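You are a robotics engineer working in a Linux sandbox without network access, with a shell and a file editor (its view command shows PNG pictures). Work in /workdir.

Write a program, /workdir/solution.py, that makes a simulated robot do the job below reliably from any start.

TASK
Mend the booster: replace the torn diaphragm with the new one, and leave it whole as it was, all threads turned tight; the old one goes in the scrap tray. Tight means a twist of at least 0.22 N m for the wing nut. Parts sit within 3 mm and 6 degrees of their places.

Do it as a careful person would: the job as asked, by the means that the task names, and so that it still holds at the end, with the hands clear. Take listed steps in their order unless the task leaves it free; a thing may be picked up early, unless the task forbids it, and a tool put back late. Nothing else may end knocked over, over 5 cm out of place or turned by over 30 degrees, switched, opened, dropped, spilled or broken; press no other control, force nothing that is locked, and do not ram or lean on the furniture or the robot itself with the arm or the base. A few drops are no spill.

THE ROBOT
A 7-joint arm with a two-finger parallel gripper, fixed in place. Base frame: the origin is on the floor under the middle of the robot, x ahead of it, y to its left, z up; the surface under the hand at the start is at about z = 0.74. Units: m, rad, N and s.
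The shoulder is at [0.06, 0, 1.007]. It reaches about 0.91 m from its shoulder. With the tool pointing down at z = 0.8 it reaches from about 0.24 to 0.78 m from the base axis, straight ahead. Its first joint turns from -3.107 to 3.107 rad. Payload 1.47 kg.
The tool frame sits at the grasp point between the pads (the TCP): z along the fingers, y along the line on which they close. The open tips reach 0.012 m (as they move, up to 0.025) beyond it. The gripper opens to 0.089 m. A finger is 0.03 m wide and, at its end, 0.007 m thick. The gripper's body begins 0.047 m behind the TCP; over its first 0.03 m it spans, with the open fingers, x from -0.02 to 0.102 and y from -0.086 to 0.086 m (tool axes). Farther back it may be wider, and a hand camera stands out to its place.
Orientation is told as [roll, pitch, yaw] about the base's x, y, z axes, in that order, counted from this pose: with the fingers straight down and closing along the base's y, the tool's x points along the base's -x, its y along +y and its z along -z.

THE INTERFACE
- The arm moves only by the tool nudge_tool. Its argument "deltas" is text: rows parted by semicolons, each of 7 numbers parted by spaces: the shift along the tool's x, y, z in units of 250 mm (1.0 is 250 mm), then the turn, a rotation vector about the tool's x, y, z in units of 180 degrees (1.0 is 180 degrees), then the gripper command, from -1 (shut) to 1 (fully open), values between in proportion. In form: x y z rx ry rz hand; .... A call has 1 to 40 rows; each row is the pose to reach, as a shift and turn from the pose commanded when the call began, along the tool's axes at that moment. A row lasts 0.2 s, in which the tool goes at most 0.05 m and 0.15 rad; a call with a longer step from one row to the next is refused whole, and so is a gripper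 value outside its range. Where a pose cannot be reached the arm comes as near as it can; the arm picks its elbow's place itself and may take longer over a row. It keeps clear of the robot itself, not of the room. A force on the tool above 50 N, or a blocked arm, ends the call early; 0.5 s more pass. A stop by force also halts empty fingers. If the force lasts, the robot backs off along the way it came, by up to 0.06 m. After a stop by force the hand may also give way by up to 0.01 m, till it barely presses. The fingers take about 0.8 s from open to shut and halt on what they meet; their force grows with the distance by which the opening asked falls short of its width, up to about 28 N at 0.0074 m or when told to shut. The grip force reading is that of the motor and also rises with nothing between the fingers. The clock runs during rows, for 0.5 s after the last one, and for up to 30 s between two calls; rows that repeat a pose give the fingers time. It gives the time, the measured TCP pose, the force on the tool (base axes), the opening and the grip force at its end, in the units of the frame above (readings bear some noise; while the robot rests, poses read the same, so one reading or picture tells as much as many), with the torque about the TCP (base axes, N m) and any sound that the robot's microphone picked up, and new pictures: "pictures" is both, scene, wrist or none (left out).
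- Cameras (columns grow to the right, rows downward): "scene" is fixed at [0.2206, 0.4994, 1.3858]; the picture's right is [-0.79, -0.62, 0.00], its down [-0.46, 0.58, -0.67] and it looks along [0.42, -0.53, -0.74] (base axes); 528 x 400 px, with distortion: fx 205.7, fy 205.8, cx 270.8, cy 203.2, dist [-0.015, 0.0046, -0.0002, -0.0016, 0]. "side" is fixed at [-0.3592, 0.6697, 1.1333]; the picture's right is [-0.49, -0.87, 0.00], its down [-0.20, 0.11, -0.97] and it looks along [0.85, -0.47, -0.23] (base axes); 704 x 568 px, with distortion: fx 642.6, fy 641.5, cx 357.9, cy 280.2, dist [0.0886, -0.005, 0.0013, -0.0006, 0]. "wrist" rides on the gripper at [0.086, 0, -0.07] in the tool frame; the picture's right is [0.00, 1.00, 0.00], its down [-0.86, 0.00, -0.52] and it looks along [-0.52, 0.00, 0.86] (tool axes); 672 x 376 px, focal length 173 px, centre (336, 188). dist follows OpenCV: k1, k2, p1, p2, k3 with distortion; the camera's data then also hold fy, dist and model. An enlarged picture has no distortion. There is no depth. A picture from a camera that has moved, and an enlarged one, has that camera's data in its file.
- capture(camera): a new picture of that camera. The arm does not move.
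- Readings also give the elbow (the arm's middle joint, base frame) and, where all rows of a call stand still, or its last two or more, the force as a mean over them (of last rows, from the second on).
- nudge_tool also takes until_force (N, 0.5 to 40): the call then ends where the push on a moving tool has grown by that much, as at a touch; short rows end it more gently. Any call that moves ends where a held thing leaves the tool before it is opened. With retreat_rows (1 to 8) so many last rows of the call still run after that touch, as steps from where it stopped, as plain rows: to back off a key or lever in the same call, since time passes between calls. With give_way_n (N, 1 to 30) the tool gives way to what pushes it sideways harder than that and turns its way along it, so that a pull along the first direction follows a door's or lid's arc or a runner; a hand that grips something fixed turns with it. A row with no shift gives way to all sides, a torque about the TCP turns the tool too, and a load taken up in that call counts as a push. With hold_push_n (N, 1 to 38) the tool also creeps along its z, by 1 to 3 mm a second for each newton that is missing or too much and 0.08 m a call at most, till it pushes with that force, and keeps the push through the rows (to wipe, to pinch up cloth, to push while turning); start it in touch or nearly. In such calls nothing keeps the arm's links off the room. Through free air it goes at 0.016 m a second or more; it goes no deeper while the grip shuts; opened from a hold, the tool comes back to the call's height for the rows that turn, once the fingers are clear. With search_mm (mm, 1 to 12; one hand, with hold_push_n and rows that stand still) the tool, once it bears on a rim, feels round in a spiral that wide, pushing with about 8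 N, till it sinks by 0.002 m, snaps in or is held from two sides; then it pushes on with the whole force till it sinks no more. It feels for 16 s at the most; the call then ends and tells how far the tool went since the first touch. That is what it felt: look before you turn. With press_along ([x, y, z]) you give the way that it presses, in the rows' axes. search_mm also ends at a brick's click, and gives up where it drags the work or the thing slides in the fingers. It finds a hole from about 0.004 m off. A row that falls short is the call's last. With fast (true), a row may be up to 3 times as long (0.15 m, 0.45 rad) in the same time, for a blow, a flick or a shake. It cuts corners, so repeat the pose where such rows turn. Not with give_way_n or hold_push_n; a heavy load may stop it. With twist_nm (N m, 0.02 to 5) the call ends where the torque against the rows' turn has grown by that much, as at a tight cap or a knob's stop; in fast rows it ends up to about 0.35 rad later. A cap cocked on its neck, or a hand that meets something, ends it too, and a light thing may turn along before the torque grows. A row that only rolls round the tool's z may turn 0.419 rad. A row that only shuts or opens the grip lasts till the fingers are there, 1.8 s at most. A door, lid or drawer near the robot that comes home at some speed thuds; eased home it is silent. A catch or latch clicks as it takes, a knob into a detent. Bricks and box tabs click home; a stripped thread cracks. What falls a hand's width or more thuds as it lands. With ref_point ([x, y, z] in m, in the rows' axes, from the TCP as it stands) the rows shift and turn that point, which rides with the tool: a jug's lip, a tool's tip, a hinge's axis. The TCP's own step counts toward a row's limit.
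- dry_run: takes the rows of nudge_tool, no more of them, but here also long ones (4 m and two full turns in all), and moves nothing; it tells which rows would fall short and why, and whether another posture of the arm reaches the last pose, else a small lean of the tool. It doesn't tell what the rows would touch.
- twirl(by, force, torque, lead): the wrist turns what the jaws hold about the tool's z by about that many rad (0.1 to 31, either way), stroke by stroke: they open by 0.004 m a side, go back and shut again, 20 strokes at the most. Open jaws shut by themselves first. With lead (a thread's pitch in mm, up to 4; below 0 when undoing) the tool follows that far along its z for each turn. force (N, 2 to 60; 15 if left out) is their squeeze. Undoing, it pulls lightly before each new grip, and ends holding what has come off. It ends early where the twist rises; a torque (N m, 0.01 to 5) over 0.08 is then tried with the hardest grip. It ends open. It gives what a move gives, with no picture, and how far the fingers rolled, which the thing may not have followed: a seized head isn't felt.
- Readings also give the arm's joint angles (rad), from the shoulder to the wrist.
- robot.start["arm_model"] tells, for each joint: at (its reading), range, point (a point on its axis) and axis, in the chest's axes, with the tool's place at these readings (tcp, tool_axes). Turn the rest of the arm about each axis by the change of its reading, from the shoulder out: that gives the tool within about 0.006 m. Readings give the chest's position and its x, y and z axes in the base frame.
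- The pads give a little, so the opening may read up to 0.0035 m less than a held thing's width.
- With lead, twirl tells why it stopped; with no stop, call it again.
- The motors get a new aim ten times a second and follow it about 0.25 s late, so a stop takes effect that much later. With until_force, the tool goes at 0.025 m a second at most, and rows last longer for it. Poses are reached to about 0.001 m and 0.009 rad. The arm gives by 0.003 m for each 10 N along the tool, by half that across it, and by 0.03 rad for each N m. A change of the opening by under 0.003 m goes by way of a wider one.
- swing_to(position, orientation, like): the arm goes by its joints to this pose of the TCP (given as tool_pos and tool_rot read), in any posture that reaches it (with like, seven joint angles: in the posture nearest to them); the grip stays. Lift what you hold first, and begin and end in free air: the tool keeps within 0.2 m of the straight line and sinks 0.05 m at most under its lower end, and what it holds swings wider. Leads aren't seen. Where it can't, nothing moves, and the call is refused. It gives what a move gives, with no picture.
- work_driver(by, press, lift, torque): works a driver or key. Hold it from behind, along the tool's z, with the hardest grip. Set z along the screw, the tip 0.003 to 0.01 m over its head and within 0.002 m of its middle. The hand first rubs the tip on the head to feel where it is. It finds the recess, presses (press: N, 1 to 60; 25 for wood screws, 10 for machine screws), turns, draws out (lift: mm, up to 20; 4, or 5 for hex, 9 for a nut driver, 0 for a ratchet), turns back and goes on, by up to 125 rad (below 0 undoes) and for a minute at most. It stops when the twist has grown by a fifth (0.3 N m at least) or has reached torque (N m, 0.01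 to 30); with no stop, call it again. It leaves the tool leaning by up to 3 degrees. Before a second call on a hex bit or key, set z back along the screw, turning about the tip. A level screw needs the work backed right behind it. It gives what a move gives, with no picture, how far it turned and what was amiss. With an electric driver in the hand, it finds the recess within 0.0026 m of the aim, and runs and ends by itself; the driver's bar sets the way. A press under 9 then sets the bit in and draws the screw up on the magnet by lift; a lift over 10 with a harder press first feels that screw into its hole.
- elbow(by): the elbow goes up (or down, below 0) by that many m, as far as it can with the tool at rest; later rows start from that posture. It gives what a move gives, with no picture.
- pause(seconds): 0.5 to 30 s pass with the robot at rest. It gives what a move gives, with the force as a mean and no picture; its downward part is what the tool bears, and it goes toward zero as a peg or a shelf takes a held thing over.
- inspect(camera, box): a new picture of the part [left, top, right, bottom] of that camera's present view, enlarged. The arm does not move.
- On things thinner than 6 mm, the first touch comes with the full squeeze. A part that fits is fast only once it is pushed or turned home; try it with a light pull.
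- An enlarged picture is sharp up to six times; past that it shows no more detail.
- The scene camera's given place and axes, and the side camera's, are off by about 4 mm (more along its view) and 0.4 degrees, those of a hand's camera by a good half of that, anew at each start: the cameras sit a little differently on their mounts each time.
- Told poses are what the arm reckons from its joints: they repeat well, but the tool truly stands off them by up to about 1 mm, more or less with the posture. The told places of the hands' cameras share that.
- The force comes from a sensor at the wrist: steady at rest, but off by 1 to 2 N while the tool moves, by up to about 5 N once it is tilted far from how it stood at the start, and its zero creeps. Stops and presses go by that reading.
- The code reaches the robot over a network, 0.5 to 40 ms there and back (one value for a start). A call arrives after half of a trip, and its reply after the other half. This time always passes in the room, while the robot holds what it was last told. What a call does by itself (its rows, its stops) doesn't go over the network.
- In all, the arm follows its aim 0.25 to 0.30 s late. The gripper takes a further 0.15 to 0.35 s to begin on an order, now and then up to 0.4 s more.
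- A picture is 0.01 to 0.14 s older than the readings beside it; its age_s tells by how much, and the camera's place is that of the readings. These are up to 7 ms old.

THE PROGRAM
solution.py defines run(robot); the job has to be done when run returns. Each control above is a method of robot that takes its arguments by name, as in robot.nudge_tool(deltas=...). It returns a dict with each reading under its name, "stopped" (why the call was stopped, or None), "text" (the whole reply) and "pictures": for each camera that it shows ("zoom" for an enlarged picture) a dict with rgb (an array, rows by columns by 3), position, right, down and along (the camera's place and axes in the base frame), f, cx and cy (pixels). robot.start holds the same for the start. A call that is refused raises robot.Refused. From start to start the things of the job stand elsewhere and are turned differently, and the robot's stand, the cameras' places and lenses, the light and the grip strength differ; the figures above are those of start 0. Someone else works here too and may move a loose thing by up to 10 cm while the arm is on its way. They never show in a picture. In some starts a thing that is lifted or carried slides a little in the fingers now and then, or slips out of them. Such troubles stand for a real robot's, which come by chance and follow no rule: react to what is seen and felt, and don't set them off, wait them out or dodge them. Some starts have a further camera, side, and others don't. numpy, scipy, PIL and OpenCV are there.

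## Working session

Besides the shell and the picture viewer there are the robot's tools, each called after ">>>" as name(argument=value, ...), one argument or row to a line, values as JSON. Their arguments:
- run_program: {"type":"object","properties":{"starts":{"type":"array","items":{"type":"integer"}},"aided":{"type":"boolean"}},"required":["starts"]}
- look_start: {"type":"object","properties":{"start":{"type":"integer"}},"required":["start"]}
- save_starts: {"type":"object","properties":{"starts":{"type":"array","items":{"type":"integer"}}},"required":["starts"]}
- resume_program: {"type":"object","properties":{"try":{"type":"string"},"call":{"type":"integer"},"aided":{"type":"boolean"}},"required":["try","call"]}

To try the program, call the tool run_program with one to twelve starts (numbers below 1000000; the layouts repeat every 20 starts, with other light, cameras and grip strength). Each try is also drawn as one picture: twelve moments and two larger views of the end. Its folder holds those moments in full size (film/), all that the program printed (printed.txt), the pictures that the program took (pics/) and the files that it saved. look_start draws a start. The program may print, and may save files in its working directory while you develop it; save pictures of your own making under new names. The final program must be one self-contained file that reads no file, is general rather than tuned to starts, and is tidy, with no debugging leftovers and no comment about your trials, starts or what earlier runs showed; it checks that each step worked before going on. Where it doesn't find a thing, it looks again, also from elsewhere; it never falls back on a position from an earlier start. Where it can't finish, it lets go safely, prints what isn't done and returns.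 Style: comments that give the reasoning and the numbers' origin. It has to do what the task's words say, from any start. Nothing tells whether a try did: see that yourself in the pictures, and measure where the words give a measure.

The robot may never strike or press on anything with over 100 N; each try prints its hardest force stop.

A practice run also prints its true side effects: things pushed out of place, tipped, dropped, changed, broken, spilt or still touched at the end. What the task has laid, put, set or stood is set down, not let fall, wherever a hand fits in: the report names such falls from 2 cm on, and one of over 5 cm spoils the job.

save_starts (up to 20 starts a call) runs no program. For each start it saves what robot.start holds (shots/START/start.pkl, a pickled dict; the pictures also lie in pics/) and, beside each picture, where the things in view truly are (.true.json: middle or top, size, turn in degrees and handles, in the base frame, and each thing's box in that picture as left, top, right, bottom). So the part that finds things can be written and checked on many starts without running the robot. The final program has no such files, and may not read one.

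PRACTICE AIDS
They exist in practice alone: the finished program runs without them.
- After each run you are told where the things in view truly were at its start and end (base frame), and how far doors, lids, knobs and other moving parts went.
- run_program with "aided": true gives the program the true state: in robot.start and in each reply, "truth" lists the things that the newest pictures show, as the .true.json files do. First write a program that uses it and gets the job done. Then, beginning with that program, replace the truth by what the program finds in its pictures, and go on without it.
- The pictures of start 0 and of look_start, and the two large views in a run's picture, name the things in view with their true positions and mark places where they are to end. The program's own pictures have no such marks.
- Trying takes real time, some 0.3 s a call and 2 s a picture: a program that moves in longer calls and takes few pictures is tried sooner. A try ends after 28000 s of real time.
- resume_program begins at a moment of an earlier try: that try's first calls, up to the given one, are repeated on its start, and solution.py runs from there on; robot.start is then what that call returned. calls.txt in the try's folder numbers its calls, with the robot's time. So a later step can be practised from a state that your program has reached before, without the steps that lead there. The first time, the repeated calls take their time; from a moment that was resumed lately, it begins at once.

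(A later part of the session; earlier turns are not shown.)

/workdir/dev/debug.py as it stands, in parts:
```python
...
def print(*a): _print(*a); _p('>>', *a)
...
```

>>> run_program(
  starts=[24,25,26,27,28,29,30,31,32,33,34,35],
  aided=true,
)

```text
start 24: the program ran to its end; ended at 1015 s after 557 calls; force stops 0; side effects: none; picture: runs/018_start24/film.png
truly, at the start (base frame, m): diaphragm middle [0.506, -0.147, 0.749], turned 69.0 degrees; valve plate middle [0.615, -0.1, 0.837], turned -90.0 degrees; pump head middle [0.615, -0.1, 0.86], turned -90.0 degrees; clamp bar middle [0.615, -0.1, 0.881], turned -90.0 degrees; wing nut middle [0.615, -0.064, 0.897], turned -90.0 degrees; wing nut middle [0.615, -0.136, 0.897], turned -90.0 degrees; torn diaphragm middle [0.615, -0.1, 0.821], turned -90.0 degrees; scrap top [0.625, -0.34, 0.744], turned -90.0 degrees
truly, at the end (base frame, m): diaphragm middle [0.615, -0.1, 0.821], turned -90.0 degrees; valve plate middle [0.616, -0.1, 0.837], turned -90.0 degrees; pump head middle [0.615, -0.1, 0.86], turned -90.0 degrees; clamp bar middle [0.614, -0.1, 0.881], turned -90.0 degrees; wing nut middle [0.615, -0.064, 0.897], turned -7.0 degrees; wing nut middle [0.615, -0.136, 0.897], turned 28.0 degrees; torn diaphragm middle [0.627, -0.34, 0.753], turned -90.0 degrees; scrap top [0.626, -0.34, 0.744], turned -90.0 degrees; scrap tray middle [0.626, -0.34, 0.752], turned -90.0 degrees; leaflet middle [0.846, -0.053, 0.873], turned -99.0 degrees
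The booster is mended.
cpu 46

start 25: the program ran to its end; ended at 484 s after 269 calls; force stops 0; side effects: none; picture: runs/018_start25/film.png
truly, at the start (base frame, m): diaphragm middle [0.323, 0.216, 0.749], turned -42.0 degrees; valve plate middle [0.435, 0.294, 0.837], turned -45.0 degrees; pump head middle [0.435, 0.294, 0.86], turned -45.0 degrees; clamp bar middle [0.435, 0.294, 0.881], turned -45.0 degrees; wing nut middle [0.409, 0.319, 0.897], turned -45.0 degrees; wing nut middle [0.46, 0.268, 0.897], turned -45.0 degrees; torn diaphragm middle [0.435, 0.294, 0.821], turned -45.0 degrees; scrap top [0.612, 0.131, 0.744], turned -45.0 degrees
truly, at the end (base frame, m): diaphragm middle [0.323, 0.216, 0.749], turned -42.0 degrees; valve plate middle [0.167, 0.365, 0.747], turned 135.0 degrees; pump head middle [0.463, 0.096, 0.756], turned -45.0 degrees; clamp bar middle [0.281, 0.365, 0.745], turned 135.0 degrees; wing nut middle [0.407, 0.18, 0.751], turned -46.0 degrees; wing nut middle [0.352, 0.378, 0.751], turned 134.0 degrees; torn diaphragm middle [0.435, 0.294, 0.821], turned -45.0 degrees; scrap top [0.612, 0.131, 0.744], turned -45.0 degrees; scrap tray middle [0.612, 0.131, 0.752], turned -45.0 degrees
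Could not put the torn diaphragm in the tray: the fingers missed the torn diaphragm
Could not put the torn diaphragm in the tray: the fingers missed the torn diaphragm
Could not put the torn diaphragm in the tray: the fingers missed the torn diaphragm
Could not put the torn diaphragm in the tray: the fingers missed the torn diaphragm
Could not put the torn diaphragm in the tray: the fingers missed the torn diaphragm
Not done: put the torn diaphragm in the tray; put on the new diaphragm; put on the valve plate; put on the pump head; put on the clamp bar; screw on the first wing nut; screw on the second wing nut; tighten the first wing nut; tighten the second wing nut; tighten the first wing nut; stand clear
cpu 26

start 26: the program ran to its end; ended at 945 s after 515 calls; force stops 0; side effects: none; picture: runs/018_start26/film.png
truly, at the start (base frame, m): diaphragm middle [0.36, 0.49, 0.749], turned 108.0 degrees; valve plate middle [0.435, 0.294, 0.837], turned -45.0 degrees; pump head middle [0.435, 0.294, 0.86], turned -45.0 degrees; clamp bar middle [0.435, 0.294, 0.881], turned -45.0 degrees; wing nut middle [0.409, 0.319, 0.897], turned -45.0 degrees; wing nut middle [0.46, 0.268, 0.897], turned -45.0 degrees; torn diaphragm middle [0.435, 0.294, 0.821], turned -45.0 degrees; scrap top [0.612, 0.131, 0.744], turned -45.0 degrees; scrap tray middle [0.612, 0.131, 0.752], turned -45.0 degrees
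truly, at the end (base frame, m): diaphragm middle [0.435, 0.293, 0.821], turned -45.0 degrees; valve plate middle [0.435, 0.294, 0.837], turned -45.0 degrees; pump head middle [0.435, 0.294, 0.86], turned -45.0 degrees; clamp bar middle [0.434, 0.293, 0.881], turned -45.0 degrees; wing nut middle [0.409, 0.319, 0.897], turned 51.0 degrees; wing nut middle [0.46, 0.268, 0.897], turned 77.0 degrees; torn diaphragm middle [0.612, 0.132, 0.753], turned -90.0 degrees; scrap top [0.612, 0.131, 0.744], turned -45.0 degrees; scrap tray middle [0.612, 0.131, 0.752], turned -45.0 degrees
The booster is mended.
cpu 46

start 27: the program ran to its end; ended at 394 s after 178 calls; force stops 0; side effects: dp nut0 is still touched; picture: runs/018_start27/film.png
truly, at the start (base frame, m): diaphragm middle [0.439, 0.258, 0.749], turned -125.0 degrees; valve plate middle [0.364, 0.364, 0.837], turned -45.0 degrees; pump head middle [0.364, 0.364, 0.86], turned -45.0 degrees; clamp bar middle [0.364, 0.364, 0.881], turned -45.0 degrees; wing nut middle [0.339, 0.39, 0.897], turned -45.0 degrees; wing nut middle [0.39, 0.339, 0.897], turned -45.0 degrees; torn diaphragm middle [0.364, 0.364, 0.821], turned -45.0 degrees; scrap top [0.541, 0.202, 0.744], turned -45.0 degrees; scrap tray middle [0.541, 0.202, 0.752], turned -45.0 degrees; red plug middle [0.613, -0.054, 0.746], turned 45.0 degrees
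truly, at the end (base frame, m): diaphragm middle [0.439, 0.258, 0.749], turned -125.0 degrees; valve plate middle [0.364, 0.364, 0.837], turned -45.0 degrees; pump head middle [0.364, 0.364, 0.86], turned -45.0 degrees; clamp bar middle [0.364, 0.364, 0.881], turned -45.0 degrees; wing nut middle [0.35, 0.236, 0.945], turned -44.0 degrees; wing nut middle [0.39, 0.339, 0.897], turned -45.0 degrees; torn diaphragm middle [0.364, 0.364, 0.821], turned -45.0 degrees; scrap top [0.541, 0.202, 0.744], turned -45.0 degrees; scrap tray middle [0.541, 0.202, 0.752], turned -45.0 degrees; leaflet middle [0.597, 0.409, 0.873], turned -43.0 degrees; red plug middle [0.613, -0.054, 0.746], turned 45.0 degrees; black plug middle [0.67, -0.012, 0.746], turned 45.0 degrees
Could not take off the first wing nut: there is no free place for the first wing nut
Could not take off the first wing nut: there is no free place for the first wing nut
Could not take off the first wing nut: there is no free place for the first wing nut
Could not take off the first wing nut: there is no free place for the first wing nut
Could not take off the first wing nut: there is no free place for the first wing nut
Not done: take off the first wing nut; take off the second wing nut; take off the clamp bar; take off the pump head; take off the valve plate; put the torn diaphragm in the tray; put on the new diaphragm; put on the valve plate; put on the pump head; put on the clamp bar; screw on the first wing nut; screw on the second wing nut; tighten the first wing nut; tighten the second wing nut; tighten the first wing nut; stand clear
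cpu 40

start 28: the program ran to its end; ended at 1046 s after 580 calls; force stops 0; side effects: none; picture: runs/018_start28/film.png
truly, at the start (base frame, m): diaphragm middle [0.452, 0.228, 0.749], turned -46.0 degrees; valve plate middle [0.541, 0.329, 0.837], turned -45.0 degrees; pump head middle [0.541, 0.329, 0.86], turned -45.0 degrees; clamp bar middle [0.541, 0.329, 0.881], turned -45.0 degrees; wing nut middle [0.515, 0.354, 0.897], turned -45.0 degrees; wing nut middle [0.566, 0.303, 0.897], turned -45.0 degrees; torn diaphragm middle [0.541, 0.329, 0.821], turned -45.0 degrees; scrap top [0.718, 0.166, 0.744], turned -45.0 degrees
truly, at the end (base frame, m): diaphragm middle [0.541, 0.329, 0.821], turned -44.0 degrees; valve plate middle [0.541, 0.329, 0.837], turned -45.0 degrees; pump head middle [0.541, 0.328, 0.86], turned -45.0 degrees; clamp bar middle [0.541, 0.328, 0.881], turned -45.0 degrees; wing nut middle [0.515, 0.354, 0.897], turned 32.0 degrees; wing nut middle [0.566, 0.303, 0.897], turned 80.0 degrees; torn diaphragm middle [0.715, 0.169, 0.753], turned 0.0 degrees; scrap top [0.718, 0.166, 0.744], turned -45.0 degrees; scrap tray middle [0.718, 0.166, 0.752], turned -45.0 degrees
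The booster is mended.
cpu 54

start 29: the program ran to its end; ended at 983 s after 516 calls; force stops 0; side effects: none; picture: runs/018_start29/film.png
truly, at the start (base frame, m): diaphragm middle [0.346, 0.274, 0.749], turned 4.0 degrees; valve plate middle [0.435, 0.364, 0.837], turned -45.0 degrees; pump head middle [0.435, 0.364, 0.86], turned -45.0 degrees; clamp bar middle [0.435, 0.364, 0.881], turned -45.0 degrees; wing nut middle [0.409, 0.39, 0.897], turned -45.0 degrees; wing nut middle [0.46, 0.339, 0.897], turned -45.0 degrees; torn diaphragm middle [0.435, 0.364, 0.821], turned -45.0 degrees; scrap top [0.612, 0.202, 0.744], turned -45.0 degrees
truly, at the end (base frame, m): diaphragm middle [0.435, 0.364, 0.821], turned -165.0 degrees; valve plate middle [0.435, 0.364, 0.837], turned -45.0 degrees; pump head middle [0.435, 0.364, 0.86], turned -45.0 degrees; clamp bar middle [0.435, 0.364, 0.881], turned -45.0 degrees; wing nut middle [0.409, 0.39, 0.897], turned 59.0 degrees; wing nut middle [0.46, 0.339, 0.897], turned 91.0 degrees; torn diaphragm middle [0.612, 0.201, 0.753], turned 0.0 degrees; scrap top [0.612, 0.202, 0.744], turned -45.0 degrees; scrap tray middle [0.612, 0.202, 0.752], turned -45.0 degrees
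Could not screw on the second wing nut: the second wing nut is no longer where it was
The booster is mended.
cpu 57

start 30: the program ran to its end; ended at 1149 s after 648 calls; force stops 0; side effects: none; picture: runs/018_start30/film.png
truly, at the start (base frame, m): diaphragm middle [0.471, 0.556, 0.749], turned 54.0 degrees; valve plate middle [0.541, 0.4, 0.837], turned -45.0 degrees; pump head middle [0.541, 0.4, 0.86], turned -45.0 degrees; clamp bar middle [0.541, 0.4, 0.881], turned -45.0 degrees; wing nut middle [0.515, 0.425, 0.897], turned -45.0 degrees; wing nut middle [0.566, 0.374, 0.897], turned -45.0 degrees; torn diaphragm middle [0.541, 0.4, 0.821], turned -45.0 degrees; scrap top [0.718, 0.237, 0.744], turned -45.0 degrees
truly, at the end (base frame, m): diaphragm middle [0.541, 0.4, 0.821], turned 75.0 degrees; valve plate middle [0.542, 0.399, 0.837], turned -45.0 degrees; pump head middle [0.541, 0.399, 0.86], turned -45.0 degrees; clamp bar middle [0.542, 0.399, 0.881], turned -45.0 degrees; wing nut middle [0.515, 0.425, 0.897], turned 36.0 degrees; wing nut middle [0.566, 0.374, 0.897], turned 86.0 degrees; torn diaphragm middle [0.706, 0.251, 0.753], turned -1.0 degrees; scrap top [0.718, 0.237, 0.744], turned -45.0 degrees; scrap tray middle [0.718, 0.237, 0.752], turned -45.0 degrees
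Could not take off the pump head: the part slipped out of the fingers
Could not put on the valve plate: the valve plate is no longer where it was
Could not put on the pump head: the part slipped out of the fingers
Could not put on the clamp bar: the part slipped out of the fingers
The booster is mended.
cpu 67

start 31: the program ran to its end; ended at 971 s after 539 calls; force stops 0; side effects: none; picture: runs/018_start31/film.png
truly, at the start (base frame, m): diaphragm middle [0.243, 0.331, 0.749], turned -17.0 degrees; valve plate middle [0.364, 0.364, 0.837], turned -45.0 degrees; pump head middle [0.364, 0.364, 0.86], turned -45.0 degrees; clamp bar middle [0.364, 0.364, 0.881], turned -45.0 degrees; wing nut middle [0.339, 0.39, 0.897], turned -45.0 degrees; wing nut middle [0.39, 0.339, 0.897], turned -45.0 degrees; torn diaphragm middle [0.364, 0.364, 0.821], turned -45.0 degrees; scrap top [0.541, 0.202, 0.744], turned -45.0 degrees; leaflet middle [0.53, 0.491, 0.873], turned -48.0 degrees
truly, at the end (base frame, m): diaphragm middle [0.364, 0.364, 0.821], turned -45.0 degrees; valve plate middle [0.365, 0.364, 0.837], turned -45.0 degrees; pump head middle [0.364, 0.365, 0.86], turned -45.0 degrees; clamp bar middle [0.364, 0.364, 0.881], turned -45.0 degrees; wing nut middle [0.339, 0.39, 0.897], turned 66.0 degrees; wing nut middle [0.39, 0.339, 0.897], turned 91.0 degrees; torn diaphragm middle [0.54, 0.202, 0.753], turned 88.0 degrees; scrap top [0.541, 0.202, 0.744], turned -45.0 degrees; leaflet middle [0.53, 0.491, 0.873], turned -48.0 degrees; scrap tray middle [0.541, 0.202, 0.752], turned -45.0 degrees
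The booster is mended.
cpu 43

start 32: the program ran to its end; ended at 1013 s after 556 calls; force stops 0; side effects: none; picture: runs/018_start32/film.png
truly, at the start (base frame, m): diaphragm middle [0.405, 0.365, 0.749], turned -54.0 degrees; valve plate middle [0.541, 0.4, 0.837], turned -45.0 degrees; pump head middle [0.541, 0.4, 0.86], turned -45.0 degrees; clamp bar middle [0.541, 0.4, 0.881], turned -45.0 degrees; wing nut middle [0.515, 0.425, 0.897], turned -45.0 degrees; wing nut middle [0.566, 0.374, 0.897], turned -45.0 degrees; torn diaphragm middle [0.541, 0.4, 0.821], turned -45.0 degrees; scrap top [0.718, 0.237, 0.744], turned -45.0 degrees
truly, at the end (base frame, m): diaphragm middle [0.541, 0.4, 0.821], turned -45.0 degrees; valve plate middle [0.541, 0.4, 0.837], turned -45.0 degrees; pump head middle [0.541, 0.4, 0.86], turned -45.0 degrees; clamp bar middle [0.541, 0.4, 0.881], turned -45.0 degrees; wing nut middle [0.515, 0.425, 0.897], turned 55.0 degrees; wing nut middle [0.566, 0.374, 0.897], turned 77.0 degrees; torn diaphragm middle [0.717, 0.238, 0.753], turned -90.0 degrees; scrap top [0.718, 0.237, 0.744], turned -45.0 degrees; scrap tray middle [0.718, 0.237, 0.752], turned -45.0 degrees
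Could not put on the valve plate: the valve plate is no longer where it was
The booster is mended.
cpu 55

start 33: the program ran to its end; ended at 976 s after 542 calls; force stops 0; side effects: none; picture: runs/018_start33/film.png
truly, at the start (base frame, m): diaphragm middle [0.677, -0.102, 0.749], turned -157.0 degrees; valve plate middle [0.665, 0.0, 0.837], turned -90.0 degrees; pump head middle [0.665, 0.0, 0.86], turned -90.0 degrees; clamp bar middle [0.665, 0.0, 0.881], turned -90.0 degrees; wing nut middle [0.665, 0.036, 0.897], turned -90.0 degrees; wing nut middle [0.665, -0.036, 0.897], turned -90.0 degrees; torn diaphragm middle [0.665, 0.0, 0.821], turned -90.0 degrees; scrap top [0.675, -0.24, 0.744], turned -90.0 degrees
truly, at the end (base frame, m): diaphragm middle [0.665, -0.001, 0.821], turned 29.0 degrees; valve plate middle [0.665, -0.001, 0.837], turned -90.0 degrees; pump head middle [0.665, -0.001, 0.86], turned -90.0 degrees; clamp bar middle [0.665, -0.001, 0.881], turned -90.0 degrees; wing nut middle [0.665, 0.036, 0.897], turned 13.0 degrees; wing nut middle [0.665, -0.036, 0.897], turned 42.0 degrees; torn diaphragm middle [0.676, -0.24, 0.753], turned 132.0 degrees; scrap top [0.675, -0.24, 0.744], turned -90.0 degrees; leaflet middle [0.852, 0.073, 0.873], turned -92.0 degrees; scrap tray middle [0.675, -0.24, 0.752], turned -90.0 degrees
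The booster is mended.
cpu 45

start 34: the program ran to its end; ended at 1004 s after 531 calls; force stops 0; side effects: none; picture: runs/018_start34/film.png
truly, at the start (base frame, m): diaphragm middle [0.356, 0.287, 0.749], turned 29.0 degrees; valve plate middle [0.47, 0.329, 0.837], turned -45.0 degrees; pump head middle [0.47, 0.329, 0.86], turned -45.0 degrees; clamp bar middle [0.47, 0.329, 0.881], turned -45.0 degrees; wing nut middle [0.445, 0.354, 0.897], turned -45.0 degrees; wing nut middle [0.496, 0.303, 0.897], turned -45.0 degrees; torn diaphragm middle [0.47, 0.329, 0.821], turned -45.0 degrees; scrap top [0.647, 0.166, 0.744], turned -45.0 degrees
truly, at the end (base frame, m): diaphragm middle [0.471, 0.329, 0.821], turned -166.0 degrees; valve plate middle [0.47, 0.328, 0.837], turned -45.0 degrees; pump head middle [0.47, 0.329, 0.86], turned -45.0 degrees; clamp bar middle [0.47, 0.329, 0.881], turned -45.0 degrees; wing nut middle [0.445, 0.354, 0.897], turned 56.0 degrees; wing nut middle [0.496, 0.303, 0.897], turned 76.0 degrees; torn diaphragm middle [0.647, 0.165, 0.753], turned -90.0 degrees; scrap top [0.647, 0.166, 0.744], turned -45.0 degrees; leaflet middle [0.561, 0.535, 0.873], turned -36.0 degrees; scrap tray middle [0.647, 0.166, 0.752], turned -45.0 degrees
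The booster is mended.
cpu 44

start 35: the program ran to its end; ended at 1046 s after 565 calls; force stops 0; side effects: none; picture: runs/018_start35/film.png
truly, at the start (base frame, m): diaphragm middle [0.575, 0.428, 0.749], turned 105.0 degrees; valve plate middle [0.435, 0.435, 0.837], turned -45.0 degrees; pump head middle [0.435, 0.435, 0.86], turned -45.0 degrees; clamp bar middle [0.435, 0.435, 0.881], turned -45.0 degrees; wing nut middle [0.409, 0.46, 0.897], turned -45.0 degrees; wing nut middle [0.46, 0.41, 0.897], turned -45.0 degrees; torn diaphragm middle [0.435, 0.435, 0.821], turned -45.0 degrees; scrap top [0.612, 0.272, 0.744], turned -45.0 degrees
truly, at the end (base frame, m): diaphragm middle [0.436, 0.435, 0.821], turned -45.0 degrees; valve plate middle [0.435, 0.435, 0.837], turned -45.0 degrees; pump head middle [0.435, 0.435, 0.86], turned -46.0 degrees; clamp bar middle [0.435, 0.435, 0.881], turned -45.0 degrees; wing nut middle [0.409, 0.46, 0.897], turned 58.0 degrees; wing nut middle [0.46, 0.41, 0.897], turned 91.0 degrees; torn diaphragm middle [0.612, 0.273, 0.753], turned -180.0 degrees; scrap top [0.612, 0.272, 0.744], turned -45.0 degrees; scrap tray middle [0.612, 0.272, 0.752], turned -45.0 degrees
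Could not put on the valve plate: the valve plate is no longer where it was
The booster is mended.
cpu 56
```

```bash
cd /workdir; grep -n "== step 6" -A45 runs/018_start25/log.txt | cut -c1-220; echo ------; cut -c1-200 runs/018_start27/log.txt | head -90
```

```text
154: 413.6 c194 == step 6
155- 413.6 c194 scrap torn diaphragm
156- 413.6 c194   find torn diaphragm
157- 415.9 c195       !! ["out of reach, approached as far as the arm can: row 8 (row 8: the arm would meet the robot's body; short by 0.011 m and 0.122 rad)"]
158- 416.9 c196       !! ["out of reach, approached as far as the arm can: row 2 (row 2: the arm would meet the robot's body; short by 0.012 m and 0.14 rad)"]
159- 417.6 c197       !! ["out of reach, approached as far as the arm can: row 1 (row 1: the arm would meet the robot's body; short by 0.014 m and 0.14 rad)"]
160- 417.6 c198       locate v34 OLD_DIAPHRAGM (2.9 0.7 72.0 y8.4 t0.0) q0.60 moved [2.91 0.68 0.   0.   0.   8.37]
161- 417.6 c198   pick_up torn diaphragm
162- 417.6 c198     best_grasp torn diaphragm ->  [  0.     0.    31.27   0.     0.   165.  ] w72 True
163- 419.1 c199       !! ["out of reach, approached as far as the arm can: row 1 (row 1: the arm would meet the robot's body; short by 0.009 m and 0.087 rad)"]
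164- 419.9 c200       !! ["out of reach, approached as far as the arm can: row 1 (row 1: the arm would meet the robot's body; short by 0.008 m and 0.087 rad)"]
165- 420.6 c201       !! ["out of reach, approached as far as the arm can: row 1 (row 1: the arm would meet the robot's body; short by 0.014 m and 0.14 rad)"]
166- 421.3 c202         !! ["out of reach, approached as far as the arm can: row 1 (row 1: the arm would meet the robot's body; short by 0.013 m and 0.14 rad)"]
167- 422.1 c203         !! ["out of reach, approached as far as the arm can: row 1 (row 1: the arm would meet the robot's body; short by 0.013 m and 0.14 rad)"]
168- 422.8 c204         !! ["out of reach, approached as far as the arm can: row 1 (row 1: the arm would meet the robot's body; short by 0.013 m and 0.14 rad)"]
169- 422.8 c204     settle (2.9 0.7 120.3 y173.4 t0.0) ->  (-176.5 -89.9 120.9 y-61.1 t0.2) F[ 0.  -0.4 -0.2] Tz-0.01 w71.7 j7 -1.16
170- 422.8 c205       locate v35 OLD_DIAPHRAGM (2.8 0.8 72.0 y8.4 t0.0) q0.60 moved [-0.07  0.11  0.    0.    0.    0.08]
171- 424.2 c206     glide 0.8433 -> True (-177.4 -89.8 102.8 y-61.1 t0.2) F[ 0.2 -0.2 -0.3] Tz0.00 w71.7 j7 -1.15
172- 426.4 c207 >> Could not put the torn diaphragm in the tray: the fingers missed the torn diaphragm
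173- 426.4 c207 let_go 
174- 429.1 c209 scrap torn diaphragm
175- 429.1 c209   find torn diaphragm
176- 430.4 c210       !! ["out of reach, approached as far as the arm can: row 1 (row 1: the arm would meet the robot's body; short by 0.011 m and 0.07 rad)"]
177- 431.1 c211       !! ["out of reach, approached as far as the arm can: row 1 (row 1: the arm would meet the robot's body; short by 0.004 m and 0.035 rad)"]
178- 431.8 c212       !! ["out of reach, approached as far as the arm can: row 1 (row 1: the arm would meet the robot's body; short by 0.015 m and 0.14 rad)"]
179- 431.8 c213       locate v36 OLD_DIAPHRAGM (3.2 0.6 72.0 y8.5 t0.0) q0.64 moved [ 0.29 -0.27  0.    0.    0.    0.1 ]
180- 431.8 c213   pick_up torn diaphragm
181- 431.8 c213     best_grasp torn diaphragm ->  [  0.     0.    31.27   0.     0.   165.  ] w72 True
182- 433.4 c214       !! ["out of reach, approached as far as the arm can: row 1 (row 1: the arm would meet the robot's body; short by 0.013 m and 0.087 rad)"]
183- 434.2 c215       !! ["out of reach, approached as far as the arm can: row 1 (row 1: the arm would meet the robot's body; short by 0.008 m and 0.087 rad)"]
184- 434.9 c216       !! ["out of reach, approached as far as the arm can: row 1 (row 1: the arm would meet the robot's body; short by 0.014 m and 0.14 rad)"]
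185- 435.6 c217         !! ["out of reach, approached as far as the arm can: row 1 (row 1: the arm would meet the robot's body; short by 0.013 m and 0.14 rad)"]
186- 436.4 c218         !! ["out of reach, approached as far as the arm can: row 1 (row 1: the arm would meet the robot's body; short by 0.013 m and 0.14 rad)"]
187- 437.1 c219         !! ["out of reach, approached as far as the arm can: row 1 (row 1: the arm would meet the robot's body; short by 0.013 m and 0.14 rad)"]
188- 437.1 c219     settle (3.2 0.6 120.3 y173.5 t0.0) ->  (-178.0 -86.0 105.3 y-64.6 t0.2) F[ 0.2 -0.2 -0.1] Tz-0.01 w72.0 j7 -1.09
189- 437.1 c220       locate v37 OLD_DIAPHRAGM (3.1 0.5 72.0 y8.6 t0.0) q0.65 moved [-0.08  0.    0.    0.    0.    0.02]
190- 438.0 c221     glide 0.8433 -> True (-177.9 -86.0 103.3 y-64.5 t0.2) F[ 0.4 -0.4 -0.3] Tz-0.01 w72.0 j7 -1.08
191- 440.1 c222 >> Could not put the torn diaphragm in the tray: the fingers missed the torn diaphragm
192- 440.1 c222 let_go 
193- 442.8 c224 scrap torn diaphragm
194- 442.8 c224   find torn diaphragm
195- 444.1 c225       !! ["out of reach, approached as far as the arm can: row 1 (row 1: the arm would meet the robot's body; short by 0.013 m and 0.087 rad)"]
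196- 444.8 c226       !! ["out of reach, approached as far as the arm can: row 1 (row 1: the arm would meet the robot's body; short by 0.008 m and 0.087 rad)"]
197- 445.6 c227       !! ["out of reach, approached as far as the arm can: row 1 (row 1: the arm would meet the robot's body; short by 0.015 m and 0.14 rad)"]
198- 445.6 c228       locate v38 OLD_DIAPHRAGM (2.9 0.4 72.0 y8.5 t0.0) q0.65 moved [-0.18 -0.11  0.    0.    0.   -0.05]
199- 445.6 c228   pick_up torn diaphragm
------
   0.0 c0   == step 0
   0.0 c0   survey 
  10.6 c3         locate v2 WHOLE_PUMP (-8.3 3.5 -5.9 y0.2 t0.0) q0.58 moved [-8.32  3.53 -5.94  0.    0.    0.24]
  14.7 c6         locate v4 WHOLE_PUMP (-5.7 0.5 -7.2 y0.2 t0.0) q0.51 moved [-5.68  0.55 -7.25  0.    0.    0.25]
  18.7 c9         locate v6 WHOLE_PUMP (-3.7 3.7 -7.4 y-0.1 t0.0) q0.58 moved [-3.68  3.71 -7.42  0.    0.   -0.07]
  22.7 c11        locate v7 WHOLE_PUMP (-3.3 3.9 -7.2 y-0.1 t0.0) q0.57 moved [-3.33  3.86 -7.17  0.    0.   -0.09]
  30.3 c14      touch_down 0.9093 -> True (0.3 0.3 177.0 y-89.9 t0.0) F[-0.2 -0.3  0.9] Tz0.00 w0.0 j7 -0.61
  31.5 c15    calibrate (365.9 357.0 740.0 y-45.1 t0.0) ->  pump [364.29 363.7  739.83   0.     0.   -45.12] mount [-0.93  0.68 -6.66 -1.56  3.21  3.4 ]
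  31.5 c15      locate v5 TRAY_OUTLINE (236.9 13.6 0.0 y-0.6 t0.0) q0.67 moved [-3.14  5.56  0.    0.    0.   -0.58]
  31.5 c15      locate v8 TRAY_OUTLINE (237.0 10.2 0.0 y0.5 t0.0) q0.63 moved [-3.01  2.18  0.    0.    0.    0.46]
  31.5 c15      locate v8 TRAY_OUTLINE (259.6 9.8 0.0 y-0.0 t0.0) q0.51 moved [-12.42   1.83   0.     0.     0.    -0.03]
  31.5 c15      locate v3 NEW_DIAPHRAGM (127.9 -21.1 0.0 y40.1 t0.0) q0.79 moved [-1.67 -0.61  0.    0.    0.   -4.89]
  31.5 c15      locate v5 NEW_DIAPHRAGM (127.5 -21.3 0.0 y39.9 t0.0) q0.87 moved [-2.09 -0.45  0.    0.    0.   -5.05]
  31.5 c15      locate v8 NEW_DIAPHRAGM (127.1 -22.4 0.0 y40.9 t0.0) q0.58 moved [ 2.36 -0.93  0.    0.    0.   -4.12]
  31.5 c15  == step 1
  31.5 c15  take_off first wing nut
  31.5 c15    find first wing nut
  39.5 c17        locate v9 NUT (-35.8 -0.0 146.0 y-0.0 t0.0) q0.82 moved [ 0.23 -0.04  0.    0.    0.   -0.02]
  39.5 c17    pick_up first wing nut
  39.5 c17      best_grasp first wing nut ->  [ 0.    0.   27.46  0.    0.    0.  ] w34 True
  44.0 c20      settle (-35.8 -0.0 200.3 y-0.0 t0.0) ->  (-35.6 0.0 200.7 y0.0 t0.2) F[-0.2  0.1  0. ] Tz0.01 w34.8 j7 -1.91
  44.0 c21        locate v10 NUT (-35.7 -0.1 146.0 y-0.1 t0.0) q0.82 moved [ 0.08 -0.02  0.    0.    0.   -0.07]
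  46.0 c22      glide 0.9133 -> True (-35.5 0.2 173.3 y0.0 t0.2) F[ 0.   0.1 -0.1] Tz0.01 w34.8 j7 -1.93
  47.8 c23      shut_on first wing nut ->  (-35.5 0.2 173.3 y0.0 t0.3) F[ 0.  -0.  -0.3] Tz0.00 w14.7 j7 -1.93
  47.8 c23      unscrew first wing nut
  48.5 c24        turn_nut first wing nut 0.1657 ->  (-35.6 0.2 173.3 y9.4 t0.2) F[0.3 0.1 0.2] Tz-0.05 w14.7 j7 -2.07
  56.0 c26        turn_nut first wing nut 3.1416 ->  (-36.2 -0.2 173.3 y9.2 t0.3) F[ 0.1  0.3 -0.1] Tz0.03 w14.1 j7 -1.81
  63.6 c28        turn_nut first wing nut 3.1416 ->  (-36.1 -0.0 175.1 y9.9 t0.1) F[-2.8 -4.1  5. ] Tz-0.02 w14.1 j7 -1.83
  70.8 c30        turn_nut first wing nut 3.1416 ->  (-36.2 -0.1 174.8 y9.6 t0.2) F[-2.8 -2.4  1.9] Tz-0.04 w14.3 j7 -1.82
  78.2 c32        turn_nut first wing nut 3.1416 ->  (-36.1 -0.0 175.1 y9.8 t0.1) F[-2.7 -2.7  0.9] Tz-0.04 w14.3 j7 -1.83
  85.3 c34        turn_nut first wing nut 3.1416 ->  (-36.3 -0.2 175.9 y9.8 t0.1) F[-2.6 -2.3  1.5] Tz-0.04 w14.3 j7 -1.82
  92.5 c36        turn_nut first wing nut 3.1416 ->  (-35.6 -0.2 176.0 y9.3 t0.2) F[-3.1 -2.9  1.3] Tz-0.04 w14.3 j7 -1.81
  99.7 c38        turn_nut first wing nut 3.1416 ->  (-36.6 -0.1 176.7 y10.0 t0.2) F[-2.4 -2.8  2.3] Tz-0.05 w14.1 j7 -1.82
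 107.0 c40        turn_nut first wing nut 3.1416 ->  (-36.3 0.1 177.1 y9.7 t0.2) F[-2.9 -2.   1.2] Tz-0.03 w14.3 j7 -1.81
 113.9 c42        turn_nut first wing nut 3.1416 ->  (-36.2 -0.2 177.9 y10.1 t0.2) F[-2.7 -1.7  1.3] Tz-0.04 w14.3 j7 -1.82
 120.6 c44        turn_nut first wing nut 3.1416 ->  (-36.1 -0.2 178.1 y9.8 t0.2) F[-3.8 -3.1  1. ] Tz-0.03 w14.3 j7 -1.82
 127.3 c46        turn_nut first wing nut 3.1416 ->  (-36.3 -0.1 179.0 y9.8 t0.2) F[-3.1 -1.4  1.7] Tz-0.04 w14.3 j7 -1.82
 129.3 c48        holds_to_thread  -> True (-36.5 -0.2 179.0 y9.5 t0.1) F[-5.7 -4.8 -0.1] Tz0.02 w14.3 j7 -1.81
 137.0 c50        turn_nut first wing nut 3.1416 ->  (-36.4 -0.3 178.9 y9.5 t0.3) F[-2.2 -1.8 -0.2] Tz-0.04 w14.3 j7 -1.81
 139.0 c52        holds_to_thread  -> True (-36.4 -0.1 178.9 y9.5 t0.2) F[-4.9 -4.1 -0.3] Tz0.04 w14.3 j7 -1.82
 146.8 c54        turn_nut first wing nut 3.1416 ->  (-36.0 0.3 180.1 y9.7 t0.2) F[ 0.2  0.2 -0.2] Tz-0.01 w14.3 j7 -1.82
 148.7 c56        holds_to_thread  -> False (-36.1 -0.0 179.1 y9.4 t0.2) F[-0.9 -1.1 -1.4] Tz0.00 w14.3 j7 -1.82
 149.7 c57        glide 0.9258 -> False (-36.1 0.3 179.7 y9.4 t0.2) F[-0.4 -0.4 -0.1] Tz-0.01 w14.3 j7 -1.82
 157.5 c60        turn_nut first wing nut 3.1416 ->  (-36.1 0.5 179.8 y9.5 t0.2) F[-1.2 -0.8 -0.3] Tz-0.01 w14.3 j7 -1.82
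 159.5 c62        holds_to_thread  -> False (-36.2 0.2 179.0 y9.4 t0.2) F[-1.4 -1.8 -0.9] Tz0.00 w14.3 j7 -1.82
 160.5 c63        glide 0.9259 -> False (-35.8 1.3 184.5 y9.3 t0.1) F[-3.1 -3.7  9.8] Tz-0.01 w14.3 j7 -1.81
 169.1 c66        turn_nut first wing nut 3.1416 ->  (-36.5 0.2 174.6 y9.8 t0.1) F[-0.2 -0.4  0.2] Tz0.00 w14.1 j7 -1.83
 171.0 c68        holds_to_thread  -> False (-36.2 0.6 174.7 y9.7 t0.0) F[ 0.  -0.3  0. ] Tz0.00 w14.1 j7 -1.82
 172.0 c69        glide 0.9259 -> True (-36.1 0.4 180.2 y9.5 t0.0) F[-0.1 -0.2 -0.2] Tz-0.01 w14.1 j7 -1.81
 172.8 c70      glide 0.9309 -> True (-36.2 0.2 185.3 y9.7 t0.0) F[-0.1  0.  -0.1] Tz-0.01 w14.1 j7 -1.81
 172.8 c70    park first wing nut
 177.6 c72      set_down (-60.0 -100.0 0.0 y0.0 t0.0)
 177.6 c73            locate v11 NUT (-63.1 -100.7 193.0 y17.9 t22.2) q0.73 moved [-2.34 -0.95  7.07 -0.64 22.16 17.68]
 177.6 c73        check_hold  ->  [ -2.43  -0.92 -15.04  -0.65  22.16  17.61] truth [0.253, 0.334, 0.94] y155.0 t21 [0.39, 0.339, 0.897] y-45.0 t0
 185.4 c76        touch_down 0.7547 -> True (-63.4 -99.3 29.9 y-17.9 t22.0) F[-1.4 -0.5  0.3] Tz0.06 w14.1 j7 -1.07
 190.5 c78      set_down (-120.0 0.0 0.0 y0.0 t0.0)
 190.5 c79            locate v12 NUT (-118.9 -0.4 196.4 y0.8 t1.0) q0.77 moved [ 0.89  0.3  -0.85  1.22  0.19  0.38]
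 190.5 c79        check_hold  ->  [ -1.51  -0.77 -15.91   0.5   22.16  18.23] truth [0.281, 0.447, 0.946] y136.0 t3 [0.39, 0.339, 0.897] y-45.0 t0
 195.1 c81        touch_down 0.7552 -> True (-124.7 1.2 29.9 y-18.4 t22.1) F[-1.4 -0.9  0.2] Tz0.07 w14.1 j7 -1.10
 204.2 c84      set_down (40.0 -120.0 0.0 y180.0 t0.0)
 204.2 c85            locate v13 NUT (39.0 -119.7 194.8 y179.2 t8.2) q0.78 moved [ 3.11  0.12  4.37  0.02 -7.98 -0.28]
 204.2 c85        check_hold  ->  [  0.91  -0.64 -11.8   -0.7   14.25  17.88] truth [0.307, 0.251, 0.945] y-45.0 t8 [0.39, 0.339, 0.897] y-45.0 t0
 208.6 c87        touch_down 0.7511 -> True (43.4 -121.5 28.8 y162.0 t14.2) F[-0.3 -0.5  2.1] Tz0.00 w14.1 j7 0.82
 210.4 c88  >> Could not take off the first wing nut: there is no free place for the first wing nut
 210.4 c88  let_go 
 211.2 c89    glide 0.9449 -> True (42.9 -121.6 205.1 y162.0 t14.2) F[0.  0.4 0.1] Tz0.00 w14.1 j7 1.05
 211.2 c89    park first wing nut
 218.2 c91      set_down (-120.0 0.0 0.0 y-0.0 t0.0)
 218.2 c92            locate v14 NUT (-120.0 -0.7 199.2 y-0.5 t0.5) q0.79 moved [ 0.11 -0.01 -0.14  0.   -0.15 -0.47]
 218.2 c92        check_hold  ->  [  0.99  -0.65 -11.94  -0.66  14.1   17.41] truth [0.279, 0.449, 0.949] y135.0 t3 [0.39, 0.339, 0.897] y-45.0 t0
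 222.9 c94        touch_down 0.7512 -> True (-123.8 2.1 28.9 y-17.7 t14.0) F[-0.9 -0.9  0.5] Tz0.03 w14.1 j7 -1.13
 228.7 c96      set_down (-40.0 -120.0 0.0 y0.0 t0.0)
 228.7 c97            locate v15 NUT (-40.4 -120.8 196.7 y0.2 t0.4) q0.78 moved [ 0.07  0.01 -0.04 -0.    0.25  0.28]
 228.7 c97        check_hold  ->  [  1.11  -0.64 -11.98  -0.66  14.35  17.69] truth [0.251, 0.307, 0.947] y136.0 t2 [0.39, 0.339, 0.897] y-45.0 t0
 233.2 c99        touch_down 0.7512 -> True (-45.0 -118.3 28.3 y-17.7 t14.2) F[-0.7 -0.7  1.2] Tz0.02 w14.1 j7 -0.30
 241.7 c102     set_down (80.0 -100.0 0.0 y180.0 t0.0)
 241.7 c103           locate v16 NUT (79.7 -99.9 190.1 y-179.9 t0.3) q0.77 moved [-0.33 -0.01  0.2   0.    0.28 -0.13]
 241.7 c103       check_hold  ->  [  0.82  -0.65 -11.79  -0.6   14.64  17.57] truth [0.349, 0.237, 0.94] y-44.0 t2 [0.39, 0.339, 0.897] y-45.0 t0
 246.2 c105       touch_down 0.7511 -> True (82.7 -101.1 28.6 y162.4 t14.5) F[0.  0.6 1.5] Tz0.02 w14.1 j7 1.00
 248.0 c106 >> Could not take off the first wing nut: there is no free place for the first wing nut
 248.0 c106 let_go 
 248.7 c107   glide 0.9415 -> True (83.2 -101.6 201.8 y162.4 t14.6) F[0.1 0.1 0.1] Tz-0.01 w14.1 j7 1.84
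 248.7 c107   park first wing nut
 255.8 c109     set_down (-120.0 0.0 0.0 y0.0 t0.0)
 255.8 c110           locate v17 NUT (-120.3 0.5 199.6 y-0.2 t0.7) q0.78 moved [ 0.28  0.01 -0.08 -0.   -0.6  -0.15]
 255.8 c110       check_hold  ->  [  1.01  -0.65 -11.86  -0.67  14.04  17.41] truth [0.28, 0.45, 0.95] y135.0 t2 [0.39, 0.339, 0.897] y-45.0 t0
 260.5 c112       touch_down 0.7511 -> True (-124.0 1.7 28.6 y-17.8 t14.1) F[-1.4 -0.8  0.6] Tz0.04 w14.1 j7 -1.00
 266.4 c114     set_down (-40.0 -120.0 0.0 y0.0 t0.0)
 266.4 c115           locate v18 NUT (-40.9 -120.0 196.9 y0.4 t0.4) q0.79 moved [-0.    0.   -0.01  0.    0.29  0.47]
 266.4 c115       check_hold  ->  [  1.06  -0.64 -11.88  -0.68  14.33  17.88] truth [0.251, 0.308, 0.947] y135.0 t2 [0.39, 0.339, 0.897] y-45.0 t0
```

View /workdir/runs/018_start27/bench.png

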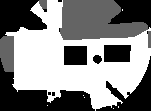

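```bash
cd /workdir; head -c 1500 runs/018_start25/calls.txt; echo; sed -n 185,200p runs/018_start25/calls.txt | cut -c1-300; sed -n 128,156p runs/018_start25/log.txt | cut -c1-200; grep -c "out of reach" runs/01[458]*/log.txt | grep -v ":0"; grep -h -B1 "glide.*False" runs/01[58]*/log.txt | grep -A1 holds_to | cut -c1-170; cat start0/*.json | head -60; ls start0
```

```text
1 8.5 s nudge_tool
2 13.2 s nudge_tool
3 15.2 s nudge_tool
4 15.2 s inspect
5 16.0 s capture
6 20.8 s nudge_tool
7 22.1 s nudge_tool
8 22.1 s inspect
9 22.9 s capture
10 26.1 s nudge_tool
11 26.1 s inspect
12 29.9 s nudge_tool
13 29.9 s inspect
14 30.8 s capture
15 33.9 s nudge_tool
16 38.4 s nudge_tool
17 39.5 s nudge_tool
18 47.0 s nudge_tool
19 47.0 s inspect
20 49.5 s nudge_tool
21 50.5 s nudge_tool
22 51.4 s nudge_tool
23 51.4 s inspect
24 53.4 s nudge_tool
25 55.1 s nudge_tool
26 57.2 s nudge_tool
27 62.0 s nudge_tool
28 64.1 s nudge_tool
29 68.8 s nudge_tool
30 70.9 s nudge_tool
31 76.4 s nudge_tool
32 78.5 s nudge_tool
33 83.4 s nudge_tool
34 85.5 s nudge_tool
35 90.6 s nudge_tool
36 92.8 s nudge_tool
37 98.2 s nudge_tool
38 100.3 s nudge_tool
39 105.2 s nudge_tool
40 107.3 s nudge_tool
41 112.0 s nudge_tool
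42 114.2 s nudge_tool
43 118.6 s nudge_tool
44 120.7 s nudge_tool
45 125.1 s nudge_tool
46 127.3 s nudge_tool
47 132.2 s nudge_tool
48 134.3 s nudge_tool
49 135.4 s nudge_tool
50 136.2 s nudge_tool
51 140.7 s nudge_tool
52 143.0 s nudge_tool
53 144.1 s nudge_tool
54 144.8 s nudge_tool
55 145.8 s nudge_tool
56 146.7 s nudge_tool
57 147.9 s nudge_tool
58 152.6 s nudge_tool
59 154.0 s nudge_tool
60 154.0 s inspect
61 158.0 s nudge_tool
62 159.6 s nudge_tool
63 163.2 s nudge_tool
64 164.9 s nudge_tool
65 166.6 s nudge_tool
66 169.8 s nudge_tool
67 169.8 s inspect
68 173.1 s nudge_tool
69 173.1 s inspect
70 175.4 s nudge_tool
71 176.3 s nudge_tool
72 177.2 s nudge_tool
185 399.5 s nudge_tool
186 402.9 s nudge_tool
187 402.9 s inspect
188 404.6 s nudge_tool
189 408.3 s nudge_tool
190 409.8 s nudge_tool
191 410.9 s nudge_tool
192 412.7 s nudge_tool
193 413.6 s nudge_tool
194 413.6 s inspect
195 415.9 s nudge_tool
196 416.9 s nudge_tool
197 417.6 s nudge_tool
198 417.6 s inspect
199 419.1 s nudge_tool
200 419.9 s nudge_tool
 364.9 c164     best_grasp valve plate ->  [  0.     0.    24.27   0.     0.   180.  ] w72 True
 369.0 c167     settle (-0.3 -0.3 134.3 y180.0 t0.0) ->  (-0.3 0.1 133.5 y180.0 t0.1) F[-0.1  0.  -0.2] Tz0.00 w72.0 j7 0.59
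 369.0 c168       locate v29 PLATE (0.0 0.1 90.0 y0.0 t0.0) q0.79 moved [0.27 0.36 0.   0.   0.   0.01]
 370.6 c169     glide 0.8543 -> True (0.1 0.0 113.6 y180.0 t0.1) F[-0.2 -0.1 -0.3] Tz0.00 w72.0 j7 0.59
 372.3 c170     shut_on valve plate ->  (0.1 0.1 113.8 y180.0 t0.1) F[-0.1 -0.5 -0.1] Tz0.00 w52.1 j7 0.59
 376.0 c171     glide 0.9311 -> True (0.2 -0.3 191.0 y180.0 t0.1) F[-0.3 -0.5 -0.7] Tz-0.01 w52.1 j7 0.58
 376.0 c171   park valve plate
 383.4 c174     set_down (-140.0 -140.0 0.0 y-180.0 t0.0)
 383.4 c175           locate v30 PLATE (-140.1 -140.2 77.9 y179.7 t0.2) q0.79 moved [-0.19 -0.01  0.33  0.   -0.11  0.  ]
 383.4 c175       check_hold  ->  [  -0.1    -0.01  -23.43    0.     -0.   -179.98] truth [0.237, 0.293, 0.824] y135.0 t0
 386.7 c177           !! ["out of reach, approached as far as the arm can: row 4 (row 4: the arm would meet the robot's body; short by 0.003 m and 0.0 rad)"]
 386.7 c177       touch_down 0.7635 -> False (-140.1 -139.6 47.7 y-0.3 t0.2) F[ 0.2 -0.2 -0.2] Tz-0.01 w52.1 j7 -2.27
 389.5 c179       !! ["out of reach, approached as far as the arm can: row 4 (row 4: the arm would meet the robot's body; short by 0.014 m and 0.0 rad)"]
 390.3 c180       !! ["out of reach, approached as far as the arm can: row 1 (row 1: the arm would meet the robot's body; short by 0.035 m and 0.0 rad)"]
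 390.3 c180     set_down (-220.0 20.0 0.0 y-180.0 t0.0)
 390.3 c181           locate v31 PLATE (-160.5 -98.0 101.2 y-179.9 t0.0) q0.80 moved [ 0.03 -0.01 -0.05  0.   -0.03  0.01]
 390.3 c181       check_hold  ->  [  -0.07   -0.02  -23.48    0.05   -0.   -179.97] truth [0.252, 0.338, 0.848] y135.0 t0
 391.8 c182         !! ["out of reach, approached as far as the arm can: row 1 (row 1: the arm would meet the robot's body; short by 0.011 m and 0.0 rad)"]
 392.5 c183         !! ["out of reach, approached as far as the arm can: row 1 (row 1: the arm would meet the robot's body; short by 0.037 m and 0.0 rad)"]
 398.2 c184       touch_down 0.7635 -> True (-160.1 -97.5 32.3 y0.1 t0.0) F[-0.3 -1.2  1.1] Tz-0.01 w52.1 j7 -2.23
 402.9 c186     set_down (-240.0 -140.0 0.0 y-180.0 t0.0)
 402.9 c187           locate v32 PLATE (-240.0 -139.5 60.6 y-179.9 t0.0) q0.80 moved [-0.03 -0.    0.02 -0.    0.04  0.  ]
 402.9 c187       check_hold  ->  [  -0.1    -0.03  -23.46   -0.01    0.   -179.96] truth [0.167, 0.364, 0.807] y135.0 t0
 408.3 c189       touch_down 0.7635 -> True (-240.4 -139.3 24.2 y-0.4 t0.0) F[-0.4 -0.5  0.8] Tz-0.01 w52.1 j7 -2.00
 410.9 c191   find valve plate
 413.6 c194       locate v33 PLATE (-239.9 -139.2 0.0 y179.7 t0.0) q0.81 moved [-0.1  -0.76  0.    0.    0.   -0.32]
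 413.6 c194 == step 6
 413.6 c194 scrap torn diaphragm
 413.6 c194   find torn diaphragm
runs/015_start21/log.txt:21
runs/018_start25/log.txt:50
 145.2 c56        holds_to_thread  -> False (-36.0 0.2 179.1 y3.4 t0.2) F[ 0.8 -0.3 -1. ] Tz0.00 w14.4 j7 -1.67
 146.3 c57        glide 0.9258 -> False (-36.0 0.9 184.0 y3.5 t0.3) F[-0.8  0.7  2. ] Tz0.02 w14.4 j7 -1.67
--
 148.7 c56        holds_to_thread  -> False (-36.1 -0.0 179.1 y9.4 t0.2) F[-0.9 -1.1 -1.4] Tz0.00 w14.3 j7 -1.82
 149.7 c57        glide 0.9258 -> False (-36.1 0.3 179.7 y9.4 t0.2) F[-0.4 -0.4 -0.1] Tz-0.01 w14.3 j7 -1.82
--
 159.5 c62        holds_to_thread  -> False (-36.2 0.2 179.0 y9.4 t0.2) F[-1.4 -1.8 -0.9] Tz0.00 w14.3 j7 -1.82
 160.5 c63        glide 0.9259 -> False (-35.8 1.3 184.5 y9.3 t0.1) F[-3.1 -3.7  9.8] Tz-0.01 w14.3 j7 -1.81
picscat: 'start0/*.json': No such file or directory
```

View /workdir/runs/018_start25/film.png

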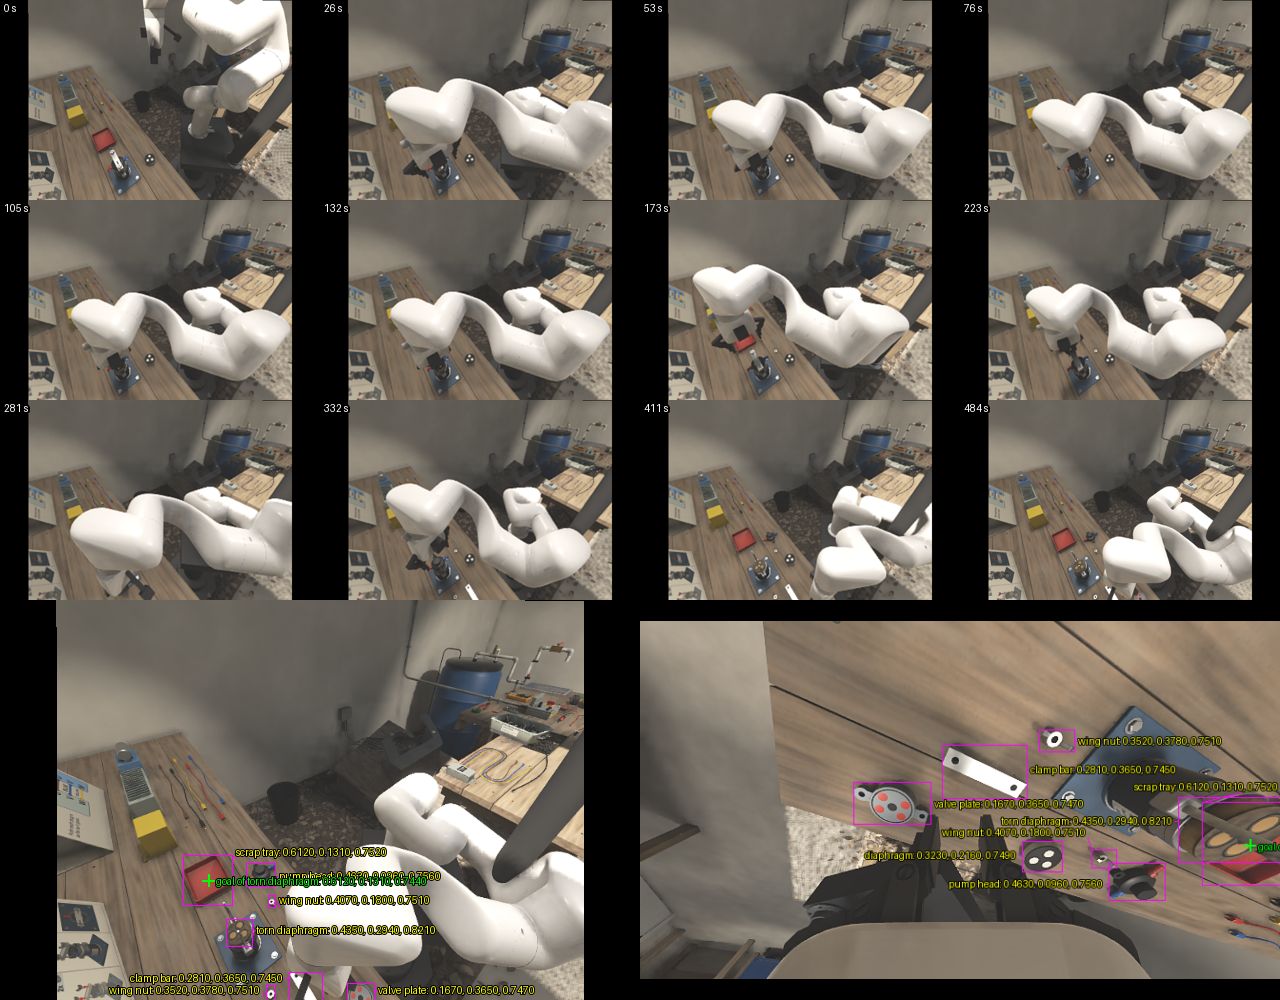

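```bash
cd /workdir; cat > solution.py <<'EOF'
import numpy as np
def show(tag, r):
    print(tag, r.get('stopped'), 'pos', r['tool_pos'], r['tool_rot'], 'j', r['joint angles'], 'elbow', r['elbow'])
def run(robot):
    show('start', robot.start)
    print(robot.start.get('text'))
    for by in (0.05, 0.05, 0.1, 0.1):
        r = robot.elbow(by=by); show('elbow', r); print(r['text'].split('\n')[0], [k for k in r if k not in robot.start])
    r = robot.nudge_tool(deltas='0 0 -0.16 0 0 0 0.6;0 0 -0.32 0 0 0 0.6', pictures='both'); show('up', r)
    for by in (0.1, 0.1):
        r = robot.elbow(by=by); show('elbow', r)
EOF
```

```text
(no output)
```

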